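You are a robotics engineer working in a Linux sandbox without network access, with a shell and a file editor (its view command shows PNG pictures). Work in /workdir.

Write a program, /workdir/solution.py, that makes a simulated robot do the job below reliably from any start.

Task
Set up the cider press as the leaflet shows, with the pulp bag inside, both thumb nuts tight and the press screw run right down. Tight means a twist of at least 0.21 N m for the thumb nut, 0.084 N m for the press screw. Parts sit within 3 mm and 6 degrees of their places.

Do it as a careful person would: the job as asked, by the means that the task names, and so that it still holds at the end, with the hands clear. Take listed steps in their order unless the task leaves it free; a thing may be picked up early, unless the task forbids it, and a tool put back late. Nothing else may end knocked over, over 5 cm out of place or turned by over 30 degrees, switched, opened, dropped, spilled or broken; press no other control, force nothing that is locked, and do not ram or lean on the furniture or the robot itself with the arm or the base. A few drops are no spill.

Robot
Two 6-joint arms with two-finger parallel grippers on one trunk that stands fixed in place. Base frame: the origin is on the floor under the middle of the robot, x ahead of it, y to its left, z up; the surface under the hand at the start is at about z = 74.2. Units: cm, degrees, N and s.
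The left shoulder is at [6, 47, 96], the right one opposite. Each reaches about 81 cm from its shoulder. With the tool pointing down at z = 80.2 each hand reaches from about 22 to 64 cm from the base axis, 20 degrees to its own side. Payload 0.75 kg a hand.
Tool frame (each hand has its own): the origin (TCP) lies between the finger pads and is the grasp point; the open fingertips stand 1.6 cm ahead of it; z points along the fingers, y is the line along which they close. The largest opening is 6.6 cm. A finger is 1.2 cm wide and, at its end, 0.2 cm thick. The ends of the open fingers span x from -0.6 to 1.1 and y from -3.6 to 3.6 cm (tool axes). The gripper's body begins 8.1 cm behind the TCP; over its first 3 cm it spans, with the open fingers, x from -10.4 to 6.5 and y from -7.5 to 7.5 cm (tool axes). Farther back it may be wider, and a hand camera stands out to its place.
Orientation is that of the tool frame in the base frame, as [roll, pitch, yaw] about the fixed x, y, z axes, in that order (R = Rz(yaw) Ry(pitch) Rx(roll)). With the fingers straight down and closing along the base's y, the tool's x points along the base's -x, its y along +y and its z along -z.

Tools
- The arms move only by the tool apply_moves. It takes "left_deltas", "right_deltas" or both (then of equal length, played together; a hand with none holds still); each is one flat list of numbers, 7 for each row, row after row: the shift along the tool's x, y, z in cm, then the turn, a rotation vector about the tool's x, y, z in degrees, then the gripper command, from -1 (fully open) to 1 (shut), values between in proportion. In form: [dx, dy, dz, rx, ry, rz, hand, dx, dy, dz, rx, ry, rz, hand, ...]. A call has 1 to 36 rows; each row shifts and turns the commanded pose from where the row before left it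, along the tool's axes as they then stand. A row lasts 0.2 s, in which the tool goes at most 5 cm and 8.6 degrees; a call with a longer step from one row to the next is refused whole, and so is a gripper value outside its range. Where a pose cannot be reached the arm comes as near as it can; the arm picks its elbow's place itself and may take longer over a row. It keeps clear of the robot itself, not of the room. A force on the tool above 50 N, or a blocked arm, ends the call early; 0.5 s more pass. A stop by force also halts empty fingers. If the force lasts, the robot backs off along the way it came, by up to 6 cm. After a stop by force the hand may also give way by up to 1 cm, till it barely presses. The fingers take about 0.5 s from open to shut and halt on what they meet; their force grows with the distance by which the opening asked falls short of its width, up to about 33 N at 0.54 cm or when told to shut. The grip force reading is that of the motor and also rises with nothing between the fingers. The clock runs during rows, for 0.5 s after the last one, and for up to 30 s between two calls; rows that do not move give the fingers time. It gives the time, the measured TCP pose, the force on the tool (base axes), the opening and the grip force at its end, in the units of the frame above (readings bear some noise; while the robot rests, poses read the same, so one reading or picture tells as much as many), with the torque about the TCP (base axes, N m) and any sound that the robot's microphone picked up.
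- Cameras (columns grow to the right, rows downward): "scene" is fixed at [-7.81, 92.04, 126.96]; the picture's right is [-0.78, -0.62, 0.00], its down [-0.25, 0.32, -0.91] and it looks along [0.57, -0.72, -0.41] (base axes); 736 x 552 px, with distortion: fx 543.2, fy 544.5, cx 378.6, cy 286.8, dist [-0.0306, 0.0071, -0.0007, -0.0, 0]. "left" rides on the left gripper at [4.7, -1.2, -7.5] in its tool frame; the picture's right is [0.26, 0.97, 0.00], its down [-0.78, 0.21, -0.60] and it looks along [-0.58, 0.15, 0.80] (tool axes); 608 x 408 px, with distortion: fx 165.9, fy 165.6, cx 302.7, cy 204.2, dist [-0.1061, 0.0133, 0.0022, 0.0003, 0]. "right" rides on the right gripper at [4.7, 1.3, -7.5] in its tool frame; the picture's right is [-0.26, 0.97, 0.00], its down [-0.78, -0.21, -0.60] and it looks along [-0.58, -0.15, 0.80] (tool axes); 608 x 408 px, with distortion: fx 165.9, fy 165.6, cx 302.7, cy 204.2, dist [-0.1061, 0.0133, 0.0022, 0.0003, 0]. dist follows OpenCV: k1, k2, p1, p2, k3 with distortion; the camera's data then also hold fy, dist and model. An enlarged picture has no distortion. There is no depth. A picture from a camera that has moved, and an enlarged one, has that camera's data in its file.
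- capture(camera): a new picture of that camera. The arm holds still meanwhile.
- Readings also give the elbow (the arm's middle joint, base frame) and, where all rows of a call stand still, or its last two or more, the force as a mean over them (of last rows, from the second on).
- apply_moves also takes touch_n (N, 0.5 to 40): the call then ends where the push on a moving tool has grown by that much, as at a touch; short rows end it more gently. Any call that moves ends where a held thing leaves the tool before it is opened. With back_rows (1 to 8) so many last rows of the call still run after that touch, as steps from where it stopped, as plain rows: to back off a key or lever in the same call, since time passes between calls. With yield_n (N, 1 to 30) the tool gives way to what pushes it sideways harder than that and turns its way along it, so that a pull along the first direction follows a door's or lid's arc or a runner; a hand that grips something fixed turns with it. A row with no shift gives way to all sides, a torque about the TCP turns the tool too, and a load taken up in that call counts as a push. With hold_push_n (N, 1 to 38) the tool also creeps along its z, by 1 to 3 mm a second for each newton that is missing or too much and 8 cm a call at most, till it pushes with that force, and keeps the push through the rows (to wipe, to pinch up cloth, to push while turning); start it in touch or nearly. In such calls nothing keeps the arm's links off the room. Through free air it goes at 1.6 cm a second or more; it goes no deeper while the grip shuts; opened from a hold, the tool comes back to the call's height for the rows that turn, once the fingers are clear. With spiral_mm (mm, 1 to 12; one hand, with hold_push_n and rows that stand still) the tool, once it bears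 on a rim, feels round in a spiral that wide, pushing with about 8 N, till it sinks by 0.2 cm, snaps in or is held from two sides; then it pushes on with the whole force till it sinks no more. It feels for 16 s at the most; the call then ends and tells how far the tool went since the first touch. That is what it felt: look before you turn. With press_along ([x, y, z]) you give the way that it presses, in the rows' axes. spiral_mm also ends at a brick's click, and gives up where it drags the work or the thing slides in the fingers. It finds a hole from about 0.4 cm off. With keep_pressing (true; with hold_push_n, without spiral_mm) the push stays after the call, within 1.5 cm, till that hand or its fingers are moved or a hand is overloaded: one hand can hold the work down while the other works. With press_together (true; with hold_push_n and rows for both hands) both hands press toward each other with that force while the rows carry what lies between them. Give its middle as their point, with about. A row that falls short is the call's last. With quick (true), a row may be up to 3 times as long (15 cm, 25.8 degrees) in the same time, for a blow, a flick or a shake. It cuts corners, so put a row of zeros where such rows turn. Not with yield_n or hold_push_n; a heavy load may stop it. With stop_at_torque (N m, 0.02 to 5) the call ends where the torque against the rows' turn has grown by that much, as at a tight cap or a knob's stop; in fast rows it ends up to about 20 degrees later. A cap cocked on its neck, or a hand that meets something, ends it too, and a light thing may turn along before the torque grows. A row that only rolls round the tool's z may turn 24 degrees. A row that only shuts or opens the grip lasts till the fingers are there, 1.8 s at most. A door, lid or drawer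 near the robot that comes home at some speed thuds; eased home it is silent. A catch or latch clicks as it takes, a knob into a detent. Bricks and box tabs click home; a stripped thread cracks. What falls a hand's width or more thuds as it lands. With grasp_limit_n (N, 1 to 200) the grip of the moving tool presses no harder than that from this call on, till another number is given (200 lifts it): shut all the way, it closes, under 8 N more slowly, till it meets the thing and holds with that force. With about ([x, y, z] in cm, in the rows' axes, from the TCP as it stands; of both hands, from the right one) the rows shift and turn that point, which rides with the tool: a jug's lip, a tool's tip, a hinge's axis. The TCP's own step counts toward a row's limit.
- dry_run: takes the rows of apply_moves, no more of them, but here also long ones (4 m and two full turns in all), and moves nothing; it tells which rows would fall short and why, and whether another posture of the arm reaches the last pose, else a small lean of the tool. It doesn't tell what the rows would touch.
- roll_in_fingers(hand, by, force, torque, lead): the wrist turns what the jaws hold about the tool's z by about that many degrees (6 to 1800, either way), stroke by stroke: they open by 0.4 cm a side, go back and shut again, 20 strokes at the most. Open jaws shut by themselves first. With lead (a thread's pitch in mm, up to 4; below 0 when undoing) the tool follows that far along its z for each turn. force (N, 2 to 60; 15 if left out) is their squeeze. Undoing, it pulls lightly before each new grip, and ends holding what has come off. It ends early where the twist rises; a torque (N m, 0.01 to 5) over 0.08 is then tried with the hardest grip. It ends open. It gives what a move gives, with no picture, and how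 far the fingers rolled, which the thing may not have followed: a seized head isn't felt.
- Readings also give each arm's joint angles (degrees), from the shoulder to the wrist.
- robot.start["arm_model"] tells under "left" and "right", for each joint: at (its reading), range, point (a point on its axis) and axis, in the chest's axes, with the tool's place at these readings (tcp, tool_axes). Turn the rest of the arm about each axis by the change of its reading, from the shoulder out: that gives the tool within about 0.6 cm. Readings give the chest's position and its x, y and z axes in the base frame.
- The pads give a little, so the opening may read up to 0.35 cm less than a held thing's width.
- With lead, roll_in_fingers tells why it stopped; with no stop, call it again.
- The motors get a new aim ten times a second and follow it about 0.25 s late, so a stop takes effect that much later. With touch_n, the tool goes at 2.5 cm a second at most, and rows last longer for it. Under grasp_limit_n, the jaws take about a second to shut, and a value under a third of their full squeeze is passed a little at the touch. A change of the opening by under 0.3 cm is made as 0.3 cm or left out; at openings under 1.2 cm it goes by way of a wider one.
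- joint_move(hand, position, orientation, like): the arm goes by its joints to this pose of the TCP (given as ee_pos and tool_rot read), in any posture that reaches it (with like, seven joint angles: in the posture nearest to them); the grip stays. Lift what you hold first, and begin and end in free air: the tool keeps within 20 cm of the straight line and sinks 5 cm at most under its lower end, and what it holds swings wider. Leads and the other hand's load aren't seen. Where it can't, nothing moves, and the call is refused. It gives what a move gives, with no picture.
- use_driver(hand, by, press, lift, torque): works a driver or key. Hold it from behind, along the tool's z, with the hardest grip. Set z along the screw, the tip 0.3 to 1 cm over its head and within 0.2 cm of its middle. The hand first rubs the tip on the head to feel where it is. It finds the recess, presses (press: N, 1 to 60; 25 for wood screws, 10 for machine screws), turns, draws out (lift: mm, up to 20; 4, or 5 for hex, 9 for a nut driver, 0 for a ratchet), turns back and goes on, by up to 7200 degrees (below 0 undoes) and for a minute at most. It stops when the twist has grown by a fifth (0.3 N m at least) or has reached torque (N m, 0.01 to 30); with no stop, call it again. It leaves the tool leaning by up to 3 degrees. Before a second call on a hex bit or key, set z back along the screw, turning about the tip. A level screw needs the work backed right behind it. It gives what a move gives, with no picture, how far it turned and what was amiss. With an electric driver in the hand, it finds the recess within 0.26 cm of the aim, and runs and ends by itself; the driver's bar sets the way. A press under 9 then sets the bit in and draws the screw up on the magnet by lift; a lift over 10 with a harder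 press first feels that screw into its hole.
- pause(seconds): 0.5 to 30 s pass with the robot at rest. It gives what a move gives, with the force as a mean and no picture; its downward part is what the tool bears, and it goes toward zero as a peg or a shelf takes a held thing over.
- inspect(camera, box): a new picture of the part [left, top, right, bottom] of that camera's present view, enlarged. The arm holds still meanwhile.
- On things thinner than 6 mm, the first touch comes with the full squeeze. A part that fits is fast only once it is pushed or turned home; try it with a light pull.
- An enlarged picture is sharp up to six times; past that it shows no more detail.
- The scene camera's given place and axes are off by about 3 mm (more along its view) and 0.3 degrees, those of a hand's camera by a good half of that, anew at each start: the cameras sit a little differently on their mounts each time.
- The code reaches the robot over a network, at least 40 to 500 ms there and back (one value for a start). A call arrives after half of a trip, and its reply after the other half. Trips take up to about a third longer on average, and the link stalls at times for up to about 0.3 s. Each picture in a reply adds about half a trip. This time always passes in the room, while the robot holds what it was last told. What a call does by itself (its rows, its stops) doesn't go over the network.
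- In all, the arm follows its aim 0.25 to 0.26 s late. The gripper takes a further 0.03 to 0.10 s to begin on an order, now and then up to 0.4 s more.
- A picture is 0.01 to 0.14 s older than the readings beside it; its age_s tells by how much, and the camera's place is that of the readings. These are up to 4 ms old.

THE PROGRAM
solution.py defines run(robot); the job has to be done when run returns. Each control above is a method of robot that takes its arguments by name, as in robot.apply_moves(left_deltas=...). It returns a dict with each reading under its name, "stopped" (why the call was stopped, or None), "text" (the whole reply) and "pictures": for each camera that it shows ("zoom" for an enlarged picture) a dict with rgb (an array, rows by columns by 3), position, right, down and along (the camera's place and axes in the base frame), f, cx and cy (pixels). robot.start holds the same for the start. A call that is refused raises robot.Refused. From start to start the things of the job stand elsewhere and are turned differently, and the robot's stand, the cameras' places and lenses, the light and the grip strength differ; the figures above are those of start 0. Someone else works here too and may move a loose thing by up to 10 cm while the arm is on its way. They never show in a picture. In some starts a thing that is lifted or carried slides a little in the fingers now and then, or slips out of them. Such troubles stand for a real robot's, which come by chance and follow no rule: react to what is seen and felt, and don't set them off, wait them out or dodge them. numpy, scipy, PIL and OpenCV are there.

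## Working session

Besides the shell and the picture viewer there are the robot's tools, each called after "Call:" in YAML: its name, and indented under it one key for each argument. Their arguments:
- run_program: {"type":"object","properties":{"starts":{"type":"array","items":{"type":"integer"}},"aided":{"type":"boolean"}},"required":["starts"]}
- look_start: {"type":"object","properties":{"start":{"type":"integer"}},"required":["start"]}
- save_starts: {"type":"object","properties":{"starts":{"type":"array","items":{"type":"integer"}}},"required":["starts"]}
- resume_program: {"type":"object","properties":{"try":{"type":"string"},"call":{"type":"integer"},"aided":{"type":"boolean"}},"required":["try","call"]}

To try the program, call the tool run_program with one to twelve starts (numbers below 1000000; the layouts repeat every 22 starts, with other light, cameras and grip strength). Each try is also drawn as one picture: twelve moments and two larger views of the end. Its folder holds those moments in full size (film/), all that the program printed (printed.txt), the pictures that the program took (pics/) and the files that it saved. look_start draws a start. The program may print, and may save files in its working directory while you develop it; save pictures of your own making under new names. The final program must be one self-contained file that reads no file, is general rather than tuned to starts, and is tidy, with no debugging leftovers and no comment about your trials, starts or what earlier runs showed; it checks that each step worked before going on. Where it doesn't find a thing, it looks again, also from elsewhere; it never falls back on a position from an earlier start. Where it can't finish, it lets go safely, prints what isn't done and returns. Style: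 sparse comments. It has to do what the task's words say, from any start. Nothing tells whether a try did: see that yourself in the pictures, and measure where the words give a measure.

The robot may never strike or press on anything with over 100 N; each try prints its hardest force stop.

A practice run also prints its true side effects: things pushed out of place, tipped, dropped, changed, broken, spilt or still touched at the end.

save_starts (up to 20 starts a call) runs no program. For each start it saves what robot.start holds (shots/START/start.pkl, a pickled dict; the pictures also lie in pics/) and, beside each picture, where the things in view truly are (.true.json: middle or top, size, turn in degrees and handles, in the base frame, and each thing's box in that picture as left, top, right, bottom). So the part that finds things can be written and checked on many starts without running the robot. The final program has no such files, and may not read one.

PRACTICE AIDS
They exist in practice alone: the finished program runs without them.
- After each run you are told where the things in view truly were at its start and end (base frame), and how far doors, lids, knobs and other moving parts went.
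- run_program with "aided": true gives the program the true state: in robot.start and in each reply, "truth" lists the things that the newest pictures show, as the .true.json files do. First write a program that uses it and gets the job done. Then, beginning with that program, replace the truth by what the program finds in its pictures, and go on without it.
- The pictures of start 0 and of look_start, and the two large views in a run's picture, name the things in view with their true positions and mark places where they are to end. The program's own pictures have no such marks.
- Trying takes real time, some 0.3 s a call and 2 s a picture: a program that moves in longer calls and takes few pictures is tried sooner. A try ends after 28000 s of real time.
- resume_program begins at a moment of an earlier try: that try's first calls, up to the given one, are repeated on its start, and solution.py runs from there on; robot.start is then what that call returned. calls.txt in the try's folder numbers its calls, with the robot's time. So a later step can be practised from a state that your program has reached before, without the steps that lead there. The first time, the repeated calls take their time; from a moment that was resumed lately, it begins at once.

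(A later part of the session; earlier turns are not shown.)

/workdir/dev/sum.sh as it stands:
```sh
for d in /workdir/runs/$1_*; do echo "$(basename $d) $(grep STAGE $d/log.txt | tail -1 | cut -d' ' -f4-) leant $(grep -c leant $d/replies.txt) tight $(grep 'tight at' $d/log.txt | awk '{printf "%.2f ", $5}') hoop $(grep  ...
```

View /workdir/runs/046_start106/film.png

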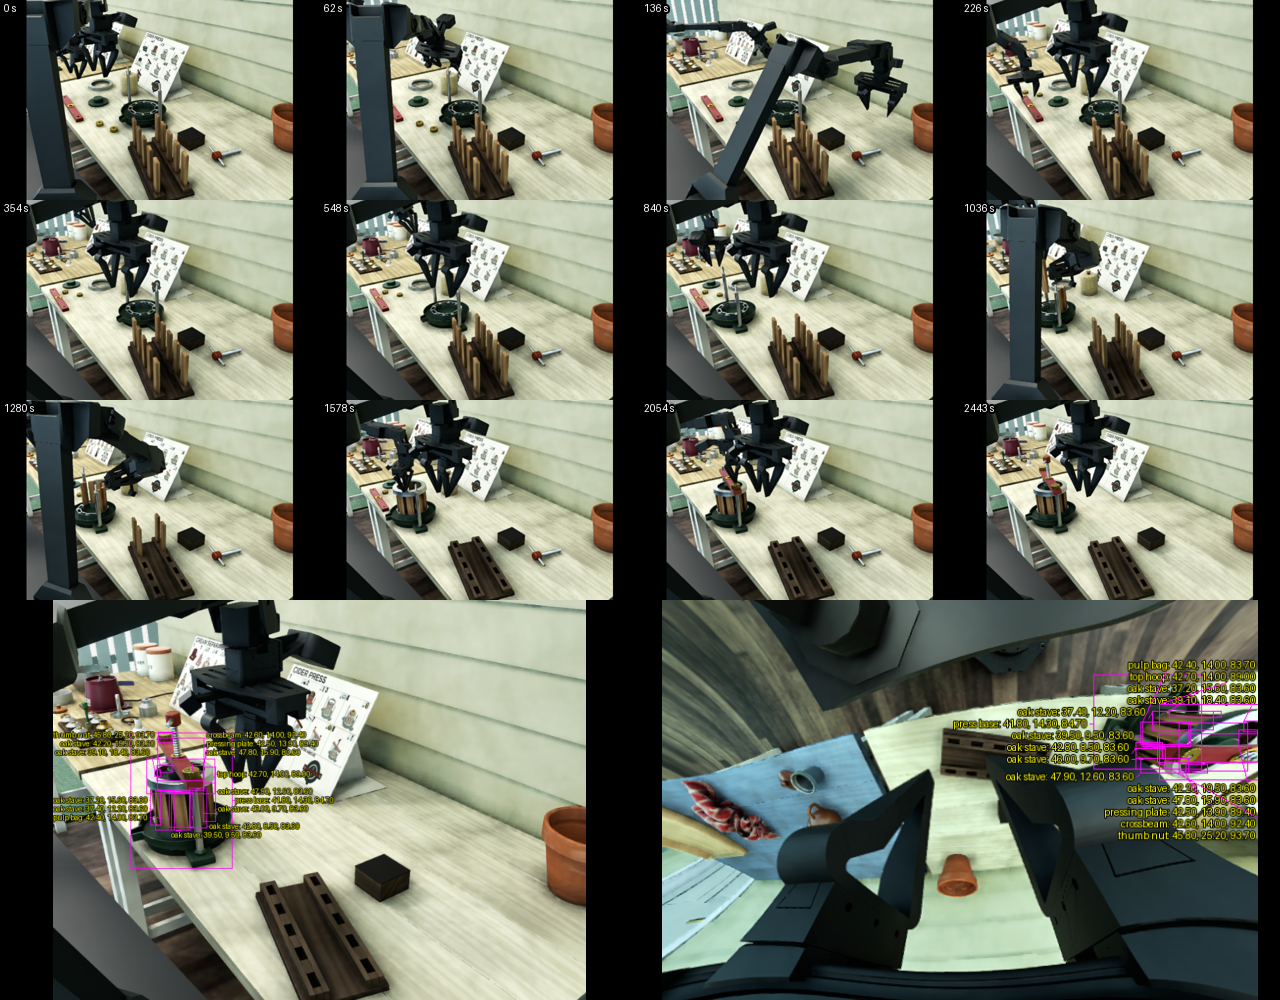

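Call:
run_program:
  starts: [121,122,123,124,125,126,128,129,132,133,134,135]
  aided: true

```text
start 121: the program ran to its end; ended at 2355 s after 1121 calls; force stops 0; side effects: none; picture: runs/047_start121/film.png
truly, at the start (base frame, cm): press base middle [51.3, 2.7, 83.5], turned -82.0 degrees; oak stave middle [31.8, -19.9, 80.9], turned -82.0 degrees; oak stave middle [32.5, -25.3, 80.9], turned -82.0 degrees; oak stave middle [33.2, -30.7, 80.9], turned -82.0 degrees; oak stave middle [33.9, -36.1, 80.9], turned -82.0 degrees; oak stave middle [34.6, -41.5, 80.9], turned -82.0 degrees; oak stave middle [39.5, -18.9, 80.9], turned -82.0 degrees; oak stave middle [40.2, -24.3, 80.9], turned -82.0 degrees; oak stave middle [40.9, -29.7, 80.9], turned -82.0 degrees; oak stave middle [41.6, -35.1, 80.9], turned -82.0 degrees; oak stave middle [42.3, -40.4, 80.9], turned -82.0 degrees; top hoop middle [52.8, 41.9, 75.0], turned 38.0 degrees; pulp bag middle [56.8, 25.1, 80.1], turned 139.0 degrees; pressing plate middle [31.7, 15.5, 75.5], turned -14.0 degrees; crossbeam middle [36.6, 46.7, 75.0], turned 87.0 degrees; thumb nut middle [29.3, -0.3, 74.8], turned -78.0 degrees
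truly, at the end (base frame, cm): press base middle [35.7, 14.3, 83.5], turned -90.0 degrees; oak stave middle [32.2, 11.1, 82.5], turned -54.0 degrees; oak stave middle [32.1, 17.4, 82.5], turned 54.0 degrees; oak stave middle [38.0, 19.2, 82.5], turned -18.0 degrees; oak stave middle [41.8, 14.3, 82.5], turned -90.0 degrees; oak stave middle [38.1, 9.2, 82.5], turned -162.0 degrees; oak stave middle [34.8, 9.2, 82.5], turned 162.0 degrees; oak stave middle [31.1, 14.2, 82.5], turned 90.0 degrees; oak stave middle [34.8, 19.4, 82.5], turned 18.0 degrees; oak stave middle [40.8, 17.4, 82.5], turned -54.0 degrees; oak stave middle [40.8, 11.1, 82.5], turned -126.0 degrees; top hoop middle [36.4, 14.2, 87.7], turned -15.0 degrees; pulp bag middle [36.4, 14.4, 82.6], turned 110.0 degrees; pressing plate middle [36.2, 14.4, 88.1], turned -1.0 degrees; crossbeam middle [36.5, 14.3, 91.0], turned -90.0 degrees; thumb nut middle [36.5, 3.1, 92.3], turned -175.0 degrees
the nut slipped from the left hand.

start 122: the program ran to its end; ended at 2158 s after 1082 calls; force stops 0; side effects: none; picture: runs/047_start122/film.png
truly, at the start (base frame, cm): press base middle [47.8, 4.0, 83.0], turned -90.0 degrees; oak stave middle [33.2, -23.4, 80.3], turned -96.0 degrees; oak stave middle [32.6, -28.9, 80.3], turned -96.0 degrees; oak stave middle [32.1, -34.4, 80.3], turned -96.0 degrees; oak stave middle [31.5, -39.9, 80.3], turned -96.0 degrees; oak stave middle [31.0, -45.4, 80.3], turned -96.0 degrees; oak stave middle [41.0, -24.2, 80.3], turned -96.0 degrees; oak stave middle [40.5, -29.7, 80.3], turned -96.0 degrees; oak stave middle [39.9, -35.2, 80.3], turned -96.0 degrees; oak stave middle [39.4, -40.6, 80.3], turned -96.0 degrees; oak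 stave middle [38.9, -46.1, 80.3], turned -96.0 degrees; top hoop middle [45.9, 50.3, 74.3], turned -69.0 degrees; pulp bag middle [56.6, 30.2, 79.5], turned -19.0 degrees; pressing plate middle [41.1, 26.4, 74.8], turned -100.0 degrees; crossbeam middle [28.9, 34.5, 74.3], turned 98.0 degrees; thumb nut middle [33.0, 6.6, 74.1], turned 16.0 degrees
truly, at the end (base frame, cm): press base middle [39.5, 11.0, 83.0], turned -120.0 degrees; oak stave middle [34.8, 10.0, 81.9], turned 96.0 degrees; oak stave middle [37.9, 15.6, 81.9], turned 24.0 degrees; oak stave middle [44.2, 14.3, 81.9], turned -48.0 degrees; oak stave middle [44.9, 7.9, 81.9], turned -120.0 degrees; oak stave middle [39.1, 5.3, 81.9], turned -12.0 degrees; oak stave middle [36.1, 7.0, 81.9], turned -48.0 degrees; oak stave middle [35.5, 13.3, 81.9], turned 60.0 degrees; oak stave middle [41.3, 16.0, 81.9], turned -12.0 degrees; oak stave middle [45.6, 11.2, 81.9], turned -84.0 degrees; oak stave middle [42.5, 5.7, 81.9], turned -156.0 degrees; top hoop middle [40.2, 10.6, 87.1], turned -109.0 degrees; pulp bag middle [40.2, 10.6, 82.0], turned -44.0 degrees; pressing plate middle [40.1, 10.5, 87.6], turned -157.0 degrees; crossbeam middle [40.2, 10.6, 90.5], turned 60.0 degrees; thumb nut middle [34.6, 0.8, 91.8], turned 77.0 degrees
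the nut is not where it was.

start 123: the program ran to its end; ended at 2080 s after 1013 calls; force stops 0; side effects: none; picture: runs/047_start123/film.png
truly, at the start (base frame, cm): press base middle [50.3, 21.5, 84.7], turned -177.0 degrees; oak stave middle [29.3, 3.1, 81.9], turned -93.0 degrees; oak stave middle [28.9, -2.7, 81.9], turned -93.0 degrees; oak stave middle [28.6, -8.5, 81.9], turned -93.0 degrees; oak stave middle [28.3, -14.3, 81.9], turned -93.0 degrees; oak stave middle [28.0, -20.1, 81.9], turned -93.0 degrees; oak stave middle [37.5, 2.6, 81.9], turned -93.0 degrees; oak stave middle [37.2, -3.2, 81.9], turned -93.0 degrees; oak stave middle [36.9, -9.0, 81.9], turned -93.0 degrees; oak stave middle [36.5, -14.7, 81.9], turned -93.0 degrees; oak stave middle [36.2, -20.5, 81.9], turned -93.0 degrees; top hoop middle [51.9, 66.7, 75.7], turned -51.0 degrees; pulp bag middle [53.5, 42.5, 81.1], turned -119.0 degrees; pressing plate middle [38.2, 42.2, 76.1], turned -53.0 degrees; crossbeam middle [24.3, 45.6, 75.7], turned -102.0 degrees; thumb nut middle [29.3, 25.9, 75.4], turned 46.0 degrees
truly, at the end (base frame, cm): press base middle [43.2, 23.7, 84.7], turned -166.0 degrees; oak stave middle [47.8, 19.2, 83.6], turned -130.0 degrees; oak stave middle [41.4, 17.6, 83.6], turned -22.0 degrees; oak stave middle [37.8, 23.2, 83.6], turned 86.0 degrees; oak stave middle [42.1, 28.4, 83.6], turned 14.0 degrees; oak stave middle [48.3, 25.9, 83.6], turned -57.0 degrees; oak stave middle [49.1, 22.5, 83.6], turned -94.0 degrees; oak stave middle [44.9, 17.3, 83.6], turned -166.0 degrees; oak stave middle [38.6, 19.8, 83.6], turned -57.0 degrees; oak stave middle [39.1, 26.5, 83.6], turned 50.0 degrees; oak stave middle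 [45.7, 27.9, 83.6], turned -22.0 degrees; top hoop middle [43.4, 22.8, 89.2], turned -96.0 degrees; pulp bag middle [43.6, 22.9, 83.7], turned -143.0 degrees; pressing plate middle [43.6, 22.8, 89.6], turned -77.0 degrees; crossbeam middle [43.5, 22.8, 92.6], turned -166.0 degrees; thumb nut middle [55.0, 25.8, 94.0], turned -57.0 degrees
the hoop is not where it was.

start 124: the program ran to its end; ended at 2320 s after 1250 calls; force stops 0; side effects: none; picture: runs/047_start124/film.png
truly, at the start (base frame, cm): press base middle [57.2, -8.7, 83.2], turned -87.0 degrees; oak stave middle [31.0, -29.1, 80.7], turned -70.0 degrees; oak stave middle [32.8, -34.1, 80.7], turned -70.0 degrees; oak stave middle [34.6, -39.0, 80.7], turned -70.0 degrees; oak stave middle [36.5, -43.9, 80.7], turned -70.0 degrees; oak stave middle [38.3, -48.9, 80.7], turned -70.0 degrees; oak stave middle [38.0, -26.5, 80.7], turned -70.0 degrees; oak stave middle [39.8, -31.4, 80.7], turned -70.0 degrees; oak stave middle [41.7, -36.4, 80.7], turned -70.0 degrees; oak stave middle [43.5, -41.3, 80.7], turned -70.0 degrees; oak stave middle [45.4, -46.2, 80.7], turned -70.0 degrees; top hoop middle [49.5, 34.6, 75.0], turned 18.0 degrees; pulp bag middle [53.5, 14.6, 79.9], turned -54.0 degrees; pressing plate middle [37.9, 3.4, 75.4], turned -170.0 degrees; crossbeam middle [32.5, 29.5, 75.0], turned 122.0 degrees; thumb nut middle [41.1, -12.2, 74.8], turned -72.0 degrees
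truly, at the end (base frame, cm): press base middle [34.7, 12.1, 83.2], turned -98.0 degrees; oak stave middle [30.9, 9.6, 82.2], turned -62.0 degrees; oak stave middle [31.7, 15.6, 82.2], turned 47.0 degrees; oak stave middle [37.6, 16.7, 82.2], turned -26.0 degrees; oak stave middle [40.6, 11.3, 82.2], turned -98.0 degrees; oak stave middle [36.4, 7.0, 82.2], turned -170.0 degrees; oak stave middle [33.2, 7.4, 82.2], turned -26.0 degrees; oak stave middle [30.3, 12.7, 82.2], turned 82.0 degrees; oak stave middle [34.5, 17.1, 82.2], turned 10.0 degrees; oak stave middle [40.0, 14.5, 82.2], turned -61.0 degrees; oak stave middle [39.2, 8.5, 82.2], turned -133.0 degrees; top hoop middle [35.4, 12.0, 87.2], turned -8.0 degrees; pulp bag middle [35.4, 11.9, 82.3], turned -89.0 degrees; pressing plate middle [35.5, 12.0, 87.7], turned -121.0 degrees; crossbeam middle [35.5, 12.0, 90.4], turned -98.0 degrees; thumb nut middle [34.0, 1.3, 91.7], turned -27.0 degrees
no clear way for the left arm.

start 125: the program ran to its end; ended at 2008 s after 1097 calls; force stops 0; side effects: none; picture: runs/047_start125/film.png
truly, at the start (base frame, cm): press base middle [45.5, 11.9, 84.2], turned -93.0 degrees; oak stave middle [28.1, -5.3, 81.6], turned -95.0 degrees; oak stave middle [27.6, -10.6, 81.6], turned -95.0 degrees; oak stave middle [27.1, -15.9, 81.6], turned -95.0 degrees; oak stave middle [26.6, -21.2, 81.6], turned -95.0 degrees; oak stave middle [26.1, -26.5, 81.6], turned -95.0 degrees; oak stave middle [35.7, -6.0, 81.6], turned -95.0 degrees; oak stave middle [35.2, -11.3, 81.6], turned -95.0 degrees; oak stave middle [34.7, -16.6, 81.6], turned -95.0 degrees; oak stave middle [34.2, -21.9, 81.6], turned -95.0 degrees; oak stave middle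 [33.7, -27.2, 81.6], turned -95.0 degrees; top hoop middle [53.2, 47.4, 75.9], turned 25.0 degrees; pulp bag middle [49.8, 31.8, 80.8], turned -77.0 degrees; pressing plate middle [35.5, 45.4, 76.3], turned 64.0 degrees; crossbeam middle [24.3, 37.5, 75.9], turned -85.0 degrees; thumb nut middle [24.3, 13.6, 75.6], turned -75.0 degrees
truly, at the end (base frame, cm): press base middle [33.9, 13.3, 84.2], turned -93.0 degrees; oak stave middle [39.1, 16.0, 83.1], turned -59.0 degrees; oak stave middle [38.7, 9.9, 83.1], turned -129.0 degrees; oak stave middle [32.8, 8.3, 83.1], turned 159.0 degrees; oak stave middle [29.4, 13.5, 83.1], turned 87.0 degrees; oak stave middle [33.3, 18.3, 83.1], turned 15.0 degrees; oak stave middle [36.6, 18.1, 83.1], turned -21.0 degrees; oak stave middle [39.8, 12.9, 83.1], turned -93.0 degrees; oak stave middle [36.0, 8.2, 83.1], turned 15.0 degrees; oak stave middle [30.2, 10.4, 83.1], turned -57.0 degrees; oak stave middle [30.6, 16.6, 83.1], turned 51.0 degrees; top hoop middle [34.6, 13.2, 88.2], turned -32.0 degrees; pulp bag middle [34.4, 13.1, 83.3], turned -112.0 degrees; pressing plate middle [34.7, 13.2, 88.7], turned 12.0 degrees; crossbeam middle [34.7, 13.1, 91.5], turned -93.0 degrees; thumb nut middle [35.3, 24.2, 92.8], turned -63.0 degrees
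the bag is not to be found.
the right hand does not get down to the screw.

start 126: the program ran to its end; ended at 2212 s after 1214 calls; force stops 0; side effects: none; picture: runs/047_start126/film.png
truly, at the start (base frame, cm): press base middle [59.8, 15.0, 83.3], turned 168.0 degrees; oak stave middle [29.9, 2.4, 80.6], turned -83.0 degrees; oak stave middle [30.6, -3.2, 80.6], turned -83.0 degrees; oak stave middle [31.2, -8.9, 80.6], turned -83.0 degrees; oak stave middle [31.9, -14.5, 80.6], turned -83.0 degrees; oak stave middle [32.6, -20.2, 80.6], turned -83.0 degrees; oak stave middle [38.0, 3.4, 80.6], turned -83.0 degrees; oak stave middle [38.7, -2.3, 80.6], turned -83.0 degrees; oak stave middle [39.3, -7.9, 80.6], turned -83.0 degrees; oak stave middle [40.0, -13.6, 80.6], turned -83.0 degrees; oak stave middle [40.6, -19.3, 80.6], turned -83.0 degrees; top hoop middle [48.4, 66.7, 74.4], turned -74.0 degrees; pulp bag middle [54.2, 45.8, 79.7], turned -111.0 degrees; pressing plate middle [41.7, 46.1, 74.9], turned 180.0 degrees; crossbeam middle [29.3, 49.0, 74.4], turned -99.0 degrees; thumb nut middle [25.7, 20.3, 74.2], turned -160.0 degrees
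truly, at the end (base frame, cm): press base middle [44.2, 25.1, 83.3], turned -160.0 degrees; oak stave middle [39.8, 27.5, 82.2], turned 56.0 degrees; oak stave middle [46.0, 29.7, 82.2], turned -16.0 degrees; oak stave middle [50.0, 24.5, 82.2], turned -87.0 degrees; oak stave middle [46.4, 19.0, 82.2], turned -160.0 degrees; oak stave middle [40.0, 20.8, 82.2], turned -53.0 degrees; oak stave middle [38.9, 24.1, 82.2], turned -88.0 degrees; oak stave middle [42.6, 29.6, 82.2], turned 20.0 degrees; oak stave middle [48.9, 27.7, 82.2], turned -51.0 degrees; oak stave middle [49.1, 21.2, 82.2], turned -124.0 degrees; oak stave middle [42.9, 18.9, 82.2], turned -16.0 degrees; top hoop middle [44.4, 24.2, 87.7], turned -140.0 degrees; pulp bag middle [44.6, 24.2, 82.4], turned -151.0 degrees; pressing plate middle [44.3, 24.5, 88.1], turned 135.0 degrees; crossbeam middle [44.5, 24.3, 91.1], turned 20.0 degrees; thumb nut middle [55.5, 28.3, 92.5], turned 53.0 degrees
the nut slipped from the left hand.
the nut is not where it was.
the hoop is not in its seat.
the base is not where it was.

start 128: the program ran to its end; ended at 1802 s after 1029 calls; force stops 0; side effects: none; picture: runs/047_start128/film.png
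truly, at the start (base frame, cm): press base middle [57.8, -0.2, 84.7], turned -95.0 degrees; oak stave middle [41.3, -17.3, 82.0], turned -112.0 degrees; oak stave middle [39.2, -22.5, 82.0], turned -112.0 degrees; oak stave middle [37.1, -27.7, 82.0], turned -112.0 degrees; oak stave middle [34.9, -32.9, 82.0], turned -112.0 degrees; oak stave middle [32.8, -38.1, 82.0], turned -112.0 degrees; oak stave middle [48.8, -20.3, 82.0], turned -112.0 degrees; oak stave middle [46.6, -25.5, 82.0], turned -112.0 degrees; oak stave middle [44.5, -30.7, 82.0], turned -112.0 degrees; oak stave middle [42.4, -35.9, 82.0], turned -112.0 degrees; oak stave middle [40.2, -41.1, 82.0], turned -112.0 degrees; top hoop middle [63.1, 43.0, 75.9], turned 99.0 degrees; pulp bag middle [69.3, 25.0, 81.1], turned 63.0 degrees; pressing plate middle [51.5, 25.7, 76.4], turned -95.0 degrees; crossbeam middle [39.0, 28.3, 75.9], turned -100.0 degrees; thumb nut middle [41.3, 6.9, 75.7], turned -53.0 degrees
truly, at the end (base frame, cm): press base middle [44.8, 17.9, 84.7], turned -111.0 degrees; oak stave middle [40.2, 16.2, 83.6], turned 105.0 degrees; oak stave middle [42.6, 22.2, 83.6], turned 33.0 degrees; oak stave middle [49.1, 21.9, 83.6], turned -39.0 degrees; oak stave middle [50.7, 15.6, 83.6], turned -111.0 degrees; oak stave middle [45.2, 12.1, 83.6], turned -3.0 degrees; oak stave middle [42.1, 13.3, 83.6], turned -39.0 degrees; oak stave middle [40.4, 19.6, 83.6], turned 69.0 degrees; oak stave middle [45.9, 23.1, 83.6], turned -3.0 degrees; oak stave middle [50.9, 19.0, 83.6], turned -75.0 degrees; oak stave middle [48.6, 12.9, 83.6], turned -147.0 degrees; top hoop middle [45.6, 17.6, 89.0], turned 28.0 degrees; pulp bag middle [45.6, 17.4, 83.7], turned 49.0 degrees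; pressing plate middle [45.6, 17.6, 89.4], turned -103.0 degrees; crossbeam middle [45.7, 17.6, 92.4], turned -111.0 degrees; thumb nut middle [49.7, 28.4, 93.7], turned -6.0 degrees

start 129: the program ran to its end; ended at 1965 s after 1070 calls; force stops 0; side effects: none; picture: runs/047_start129/film.png
truly, at the start (base frame, cm): press base middle [45.6, 6.6, 83.3], turned -90.0 degrees; oak stave middle [35.3, -18.5, 80.7], turned -91.0 degrees; oak stave middle [35.2, -23.8, 80.7], turned -91.0 degrees; oak stave middle [35.1, -29.1, 80.7], turned -91.0 degrees; oak stave middle [34.9, -34.4, 80.7], turned -91.0 degrees; oak stave middle [34.8, -39.8, 80.7], turned -91.0 degrees; oak stave middle [42.9, -18.6, 80.7], turned -91.0 degrees; oak stave middle [42.8, -24.0, 80.7], turned -91.0 degrees; oak stave middle [42.7, -29.3, 80.7], turned -91.0 degrees; oak stave middle [42.5, -34.6, 80.7], turned -91.0 degrees; oak stave middle [42.4, -40.0, 80.7], turned -91.0 degrees; top hoop middle [46.0, 52.6, 75.0], turned -17.0 degrees; pulp bag middle [58.9, 27.4, 79.9], turned -49.0 degrees; pressing plate middle [44.4, 34.0, 75.4], turned -147.0 degrees; crossbeam middle [27.9, 52.2, 75.0], turned -88.0 degrees; thumb nut middle [30.6, 24.3, 74.7], turned 150.0 degrees
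truly, at the end (base frame, cm): press base middle [35.7, 13.9, 83.3], turned -90.0 degrees; oak stave middle [32.2, 10.8, 82.2], turned -54.0 degrees; oak stave middle [32.3, 17.0, 82.2], turned 54.0 degrees; oak stave middle [38.1, 18.9, 82.2], turned -17.0 degrees; oak stave middle [41.8, 13.9, 82.2], turned -90.0 degrees; oak stave middle [38.1, 9.0, 82.2], turned -163.0 degrees; oak stave middle [34.9, 8.9, 82.2], turned -18.0 degrees; oak stave middle [31.2, 14.0, 82.2], turned 90.0 degrees; oak stave middle [34.8, 18.9, 82.2], turned 18.0 degrees; oak stave middle [40.7, 17.0, 82.2], turned -54.0 degrees; oak stave middle [40.6, 10.9, 82.2], turned -126.0 degrees; top hoop middle [36.5, 13.9, 87.3], turned -92.0 degrees; pulp bag middle [36.7, 13.8, 82.4], turned -78.0 degrees; pressing plate middle [36.5, 13.9, 87.8], turned -177.0 degrees; crossbeam middle [36.6, 14.0, 90.6], turned -90.0 degrees; thumb nut middle [36.5, 24.9, 91.9], turned -82.0 degrees
the screw sits badly in the left hand.

start 132: the program ran to its end; ended at 1915 s after 1068 calls; force stops 0; side effects: cp nut1 on the floor; picture: runs/047_start132/film.png
truly, at the start (base frame, cm): press base middle [60.3, 6.2, 83.4], turned -91.0 degrees; oak stave middle [37.2, -3.8, 80.8], turned -89.0 degrees; oak stave middle [37.3, -9.1, 80.8], turned -89.0 degrees; oak stave middle [37.4, -14.3, 80.8], turned -89.0 degrees; oak stave middle [37.5, -19.6, 80.8], turned -89.0 degrees; oak stave middle [37.7, -24.9, 80.8], turned -89.0 degrees; oak stave middle [44.7, -3.6, 80.8], turned -89.0 degrees; oak stave middle [44.8, -8.9, 80.8], turned -89.0 degrees; oak stave middle [44.9, -14.2, 80.8], turned -89.0 degrees; oak stave middle [45.1, -19.4, 80.8], turned -89.0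 degrees; oak stave middle [45.2, -24.7, 80.8], turned -89.0 degrees; top hoop middle [60.3, 52.0, 75.1], turned 32.0 degrees; pulp bag middle [66.6, 29.7, 80.0], turned -49.0 degrees; pressing plate middle [50.4, 32.7, 75.6], turned 7.0 degrees; crossbeam middle [41.3, 33.7, 75.1], turned -88.0 degrees; thumb nut middle [42.4, 10.6, 74.9], turned 137.0 degrees
truly, at the end (base frame, cm): press base middle [45.8, 20.1, 83.4], turned -100.0 degrees; oak stave middle [41.9, 17.6, 82.3], turned -64.0 degrees; oak stave middle [43.0, 23.6, 82.3], turned 44.0 degrees; oak stave middle [49.0, 24.5, 82.3], turned -28.0 degrees; oak stave middle [44.2, 15.3, 82.3], turned -28.0 degrees; oak stave middle [41.4, 20.8, 82.3], turned 80.0 degrees; oak stave middle [45.8, 25.1, 82.3], turned 8.0 degrees; oak stave middle [51.2, 22.2, 82.3], turned -64.0 degrees; top hoop middle [46.6, 19.9, 87.4], turned -12.0 degrees; pulp bag middle [46.7, 19.8, 82.5], turned -88.0 degrees; pressing plate middle [46.6, 19.9, 87.8], turned -10.0 degrees; crossbeam middle [46.6, 20.0, 90.6], turned 81.0 degrees; thumb nut middle [44.8, 9.3, 91.8], turned 148.0 degrees; press screw middle [64.0, -30.4, 75.3], turned -101.0 degrees; clay plant pot middle [90.2, -40.1, 81.2], turned -91.0 degrees; screw holder middle [62.6, -17.6, 76.1], turned -91.0 degrees
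the left hand does not get down to the stave.
the nut slipped from the left hand.
the nut is not to be found.
the nut is not to be found.
the nut is not to be found.
the nut is not to be found.
the nut is not to be found.
the nut is not to be found.
the nut is not to be found.
FAILED nut1

start 133: the program ran to its end; ended at 1907 s after 1059 calls; force stops 0; side effects: none; picture: runs/047_start133/film.png
truly, at the start (base frame, cm): press base middle [52.5, 7.9, 82.4], turned -89.0 degrees; oak stave middle [33.3, -12.5, 79.9], turned -98.0 degrees; oak stave middle [32.6, -17.7, 79.9], turned -98.0 degrees; oak stave middle [31.9, -22.8, 79.9], turned -98.0 degrees; oak stave middle [31.2, -28.0, 79.9], turned -98.0 degrees; oak stave middle [30.5, -33.1, 79.9], turned -98.0 degrees; oak stave middle [40.7, -13.5, 79.9], turned -98.0 degrees; oak stave middle [40.0, -18.7, 79.9], turned -98.0 degrees; oak stave middle [39.3, -23.8, 79.9], turned -98.0 degrees; oak stave middle [38.6, -29.0, 79.9], turned -98.0 degrees; oak stave middle [37.9, -34.1, 79.9], turned -98.0 degrees; top hoop middle [53.6, 55.7, 74.3], turned 44.0 degrees; pulp bag middle [58.7, 27.2, 79.1], turned -85.0 degrees; pressing plate middle [47.2, 32.5, 74.7], turned 85.0 degrees; crossbeam middle [33.4, 32.3, 74.3], turned 102.0 degrees; thumb nut middle [32.3, 14.9, 74.1], turned -19.0 degrees
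truly, at the end (base frame, cm): press base middle [40.2, 13.7, 82.4], turned -108.0 degrees; oak stave middle [36.0, 11.9, 81.4], turned -73.0 degrees; oak stave middle [37.9, 17.6, 81.4], turned 36.0 degrees; oak stave middle [43.8, 17.5, 81.4], turned -36.0 degrees; oak stave middle [45.7, 11.8, 81.4], turned -108.0 degrees; oak stave middle [40.9, 8.3, 81.4], turned 179.0 degrees; oak stave middle [37.9, 9.3, 81.4], turned -36.0 degrees; oak stave middle [36.0, 15.0, 81.4], turned 72.0 degrees; oak stave middle [40.9, 18.6, 81.4], turned -1.0 degrees; oak stave middle [45.8, 15.0, 81.4], turned 108.0 degrees; oak stave middle [43.8, 9.3, 81.4], turned -144.0 degrees; top hoop middle [40.8, 13.4, 86.4], turned -6.0 degrees; pulp bag middle [40.7, 13.3, 81.5], turned -114.0 degrees; pressing plate middle [40.9, 13.4, 86.8], turned 58.0 degrees; crossbeam middle [40.9, 13.4, 89.5], turned 72.0 degrees; thumb nut middle [37.5, 3.3, 90.8], turned -74.0 degrees
the nut slipped from the left hand.
the beam is not where it was.

start 134: the program ran to its end; ended at 1768 s after 1053 calls; force stops 0; side effects: none; picture: runs/047_start134/film.png
truly, at the start (base frame, cm): press base middle [51.8, 10.4, 83.3], turned -10.0 degrees; oak stave middle [24.3, -15.6, 80.7], turned -78.0 degrees; oak stave middle [25.4, -20.9, 80.7], turned -78.0 degrees; oak stave middle [26.5, -26.1, 80.7], turned -78.0 degrees; oak stave middle [27.6, -31.3, 80.7], turned -78.0 degrees; oak stave middle [28.8, -36.6, 80.7], turned -78.0 degrees; oak stave middle [31.8, -14.0, 80.7], turned -78.0 degrees; oak stave middle [32.9, -19.3, 80.7], turned -78.0 degrees; oak stave middle [34.0, -24.5, 80.7], turned -78.0 degrees; oak stave middle [35.1, -29.7, 80.7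], turned -78.0 degrees; oak stave middle [36.2, -35.0, 80.7], turned -78.0 degrees; top hoop middle [26.8, 56.7, 74.9], turned 154.0 degrees; pulp bag middle [38.7, 36.7, 79.9], turned 176.0 degrees; pressing plate middle [46.4, 57.5, 75.3], turned 9.0 degrees; crossbeam middle [22.9, 23.2, 74.9], turned -76.0 degrees; thumb nut middle [31.3, -1.0, 74.7], turned 18.0 degrees
truly, at the end (base frame, cm): press base middle [42.1, 17.9, 83.3], turned 11.0 degrees; oak stave middle [38.2, 22.2, 82.2], turned 47.0 degrees; oak stave middle [44.2, 23.4, 82.2], turned -25.0 degrees; oak stave middle [47.2, 17.9, 82.2], turned -97.0 degrees; oak stave middle [42.9, 13.5, 82.2], turned -169.0 degrees; oak stave middle [37.4, 16.1, 82.2], turned -61.0 degrees; oak stave middle [36.7, 19.2, 82.2], turned 83.0 degrees; oak stave middle [41.0, 23.8, 82.2], turned 11.0 degrees; oak stave middle [46.5, 21.0, 82.2], turned -61.0 degrees; oak stave middle [45.8, 15.0, 82.2], turned -133.0 degrees; oak stave middle [39.7, 13.8, 82.2], turned -25.0 degrees; top hoop middle [42.0, 18.6, 87.3], turned 27.0 degrees; pulp bag middle [42.1, 18.5, 82.4], turned 169.0 degrees; pressing plate middle [41.9, 18.6, 87.7], turned -39.0 degrees; crossbeam middle [42.0, 18.7, 90.6], turned 11.0 degrees; thumb nut middle [31.2, 16.6, 91.9], turned 54.0 degrees
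the stave is not where it was.

start 135: the program ran to its end; ended at 2206 s after 1126 calls; force stops 0; side effects: none; picture: runs/047_start135/film.png
truly, at the start (base frame, cm): press base middle [54.2, -3.7, 84.6], turned -90.0 degrees; oak stave middle [30.3, -25.0, 81.9], turned -91.0 degrees; oak stave middle [30.2, -30.5, 81.9], turned -91.0 degrees; oak stave middle [30.0, -36.1, 81.9], turned -91.0 degrees; oak stave middle [29.9, -41.7, 81.9], turned -91.0 degrees; oak stave middle [29.8, -47.3, 81.9], turned -91.0 degrees; oak stave middle [38.3, -25.2, 81.9], turned -91.0 degrees; oak stave middle [38.2, -30.8, 81.9], turned -91.0 degrees; oak stave middle [38.0, -36.3, 81.9], turned -91.0 degrees; oak stave middle [37.9, -41.9, 81.9], turned -91.0 degrees; oak stave middle [37.7, -47.5, 81.9], turned -91.0 degrees; top hoop middle [50.4, 35.6, 75.9], turned 144.0 degrees; pulp bag middle [58.9, 18.1, 81.0], turned -170.0 degrees; pressing plate middle [44.5, 19.8, 76.3], turned 173.0 degrees; crossbeam middle [33.9, 24.2, 75.9], turned -86.0 degrees; thumb nut middle [36.7, 4.2, 75.6], turned -29.0 degrees
truly, at the end (base frame, cm): press base middle [34.2, 9.8, 84.6], turned -127.0 degrees; oak stave middle [29.3, 9.4, 83.5], turned 90.0 degrees; oak stave middle [33.2, 14.6, 83.5], turned 17.0 degrees; oak stave middle [39.3, 12.5, 83.5], turned -55.0 degrees; oak stave middle [39.2, 6.1, 83.5], turned -127.0 degrees; oak stave middle [33.1, 4.2, 83.5], turned -19.0 degrees; oak stave middle [30.5, 6.2, 83.5], turned -54.0 degrees; oak stave middle [30.4, 12.6, 83.5], turned 54.0 degrees; oak stave middle [36.6, 14.5, 83.5], turned -19.0 degrees; oak stave middle [40.3, 9.3, 83.5], turned -91.0 degrees; oak stave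 middle [36.4, 4.1, 83.5], turned -163.0 degrees; top hoop middle [34.9, 9.4, 88.8], turned 95.0 degrees; pulp bag middle [34.7, 9.5, 83.6], turned 165.0 degrees; pressing plate middle [34.7, 9.5, 89.3], turned 150.0 degrees; crossbeam middle [34.9, 9.4, 92.2], turned -127.0 degrees; thumb nut middle [27.9, 0.2, 93.5], turned 103.0 degrees
```

```bash
cd /workdir; bash dev/sum.sh 047 | sed 's/probes.*//'
```

```text
047_start121 end True cpu 174 leant 0 tight 0.17 -0.23 -0.09  hoop 3 plate 4 tows 1 
047_start122 end True cpu 168 leant 0 tight -0.04 0.00 0.06  hoop 5 plate 1 tows 1 
047_start123 end True cpu 134 leant 0 tight 0.15 0.09 0.04  hoop 5 plate 5 tows 1 
047_start124 end True cpu 171 leant 0 tight 0.08 -0.12 -0.01  hoop 6 plate 1 tows 3 
047_start125 end True cpu 160 leant 0 tight 0.12 0.13 0.20  hoop 5 plate 1 tows 1 
047_start126 end True cpu 190 leant 0 tight 0.13 0.11 0.14  hoop 11 plate 6 tows 2 
047_start128 end True cpu 140 leant 0 tight 0.13 0.11 0.12  hoop 3 plate 1 tows 1 
047_start129 end True cpu 133 leant 0 tight 0.10 0.07 0.07  hoop 7 plate 1 tows 1 
047_start132 nut1 False cpu 298 leant 0 tight 0.11  hoop 4 plate 1 tows 1 
047_start133 end True cpu 166 leant 0 tight 0.04 0.01 0.02  hoop 5 plate 1 tows 2 
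047_start134 end True cpu 146 leant 0 tight 0.06 0.01 0.07  hoop 4 plate 1 tows 1 
047_start135 end True cpu 152 leant 0 tight 0.12 -0.13 -0.00  hoop 5 plate 4 tows 1 
```

```bash

```

```text
(no output)
```

```bash
cd /workdir; df -h . | tail -1; ls runs | tail -40; wc -l src/*.py; cat dev/sum.sh; cat dev/lg.sh
```

```text
/dev/vda        252G   57G   25G  70% /
035_start107
035_start112
035_start113
035_start117
035_start118
035_start127
036_start127
037_start127
038_start127
039_start127
040_start127
041_start127
042_start127
043_start127
044_start127
045_start127
046_start102
046_start106
046_start110
046_start111
046_start112
046_start114
046_start115
046_start116
046_start118
046_start119
046_start120
046_start127
047_start121
047_start122
047_start123
047_start124
047_start125
047_start126
047_start128
047_start129
047_start132
047_start133
047_start134
047_start135
   109 src/a_geom.py
   115 src/b_solid.py
   164 src/c_view.py
   135 src/d_parts.py
   205 src/e_belief.py
   294 src/f_arm.py
   194 src/g_find.py
   359 src/h_bench.py
   695 src/i_hands.py
   339 src/j_job.py
  2609 total
for d in /workdir/runs/$1_*; do echo "$(basename $d) $(grep STAGE $d/log.txt | tail -1 | cut -d' ' -f4-) leant $(grep -c leant $d/replies.txt) tight $(grep 'tight at' $d/log.txt | awk '{printf "%.2f ", $5}') hoop $(grep -c 'check_seat hoop' $d/log.txt) plate $(grep -c 'check_seat plate' $d/log.txt) tows $(grep -c ' tow (' $d/log.txt) probes $(grep -B6 'tight at' $d/log.txt | grep probe | awk '{printf "%.2f ", $6}')"; done
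#!/bin/bash
# lg.sh run from-pattern [grep -v pattern] [width]
sed -n "/$2/,\$p" /workdir/runs/$1/log.txt | grep '^#' | sed 's/dq .* F/F/; s/array//g; s/  */ /g; s/\[ /[/g; s/ \]/]/g; s/\([0-9]\.[0-9][0-9][0-9]\)[0-9]*/\1/g; s/; the commanded pose is now the measured one//; s/Traceback.*//' | grep -v "${3:-^$}" | cut -c1-${4:-230}
```

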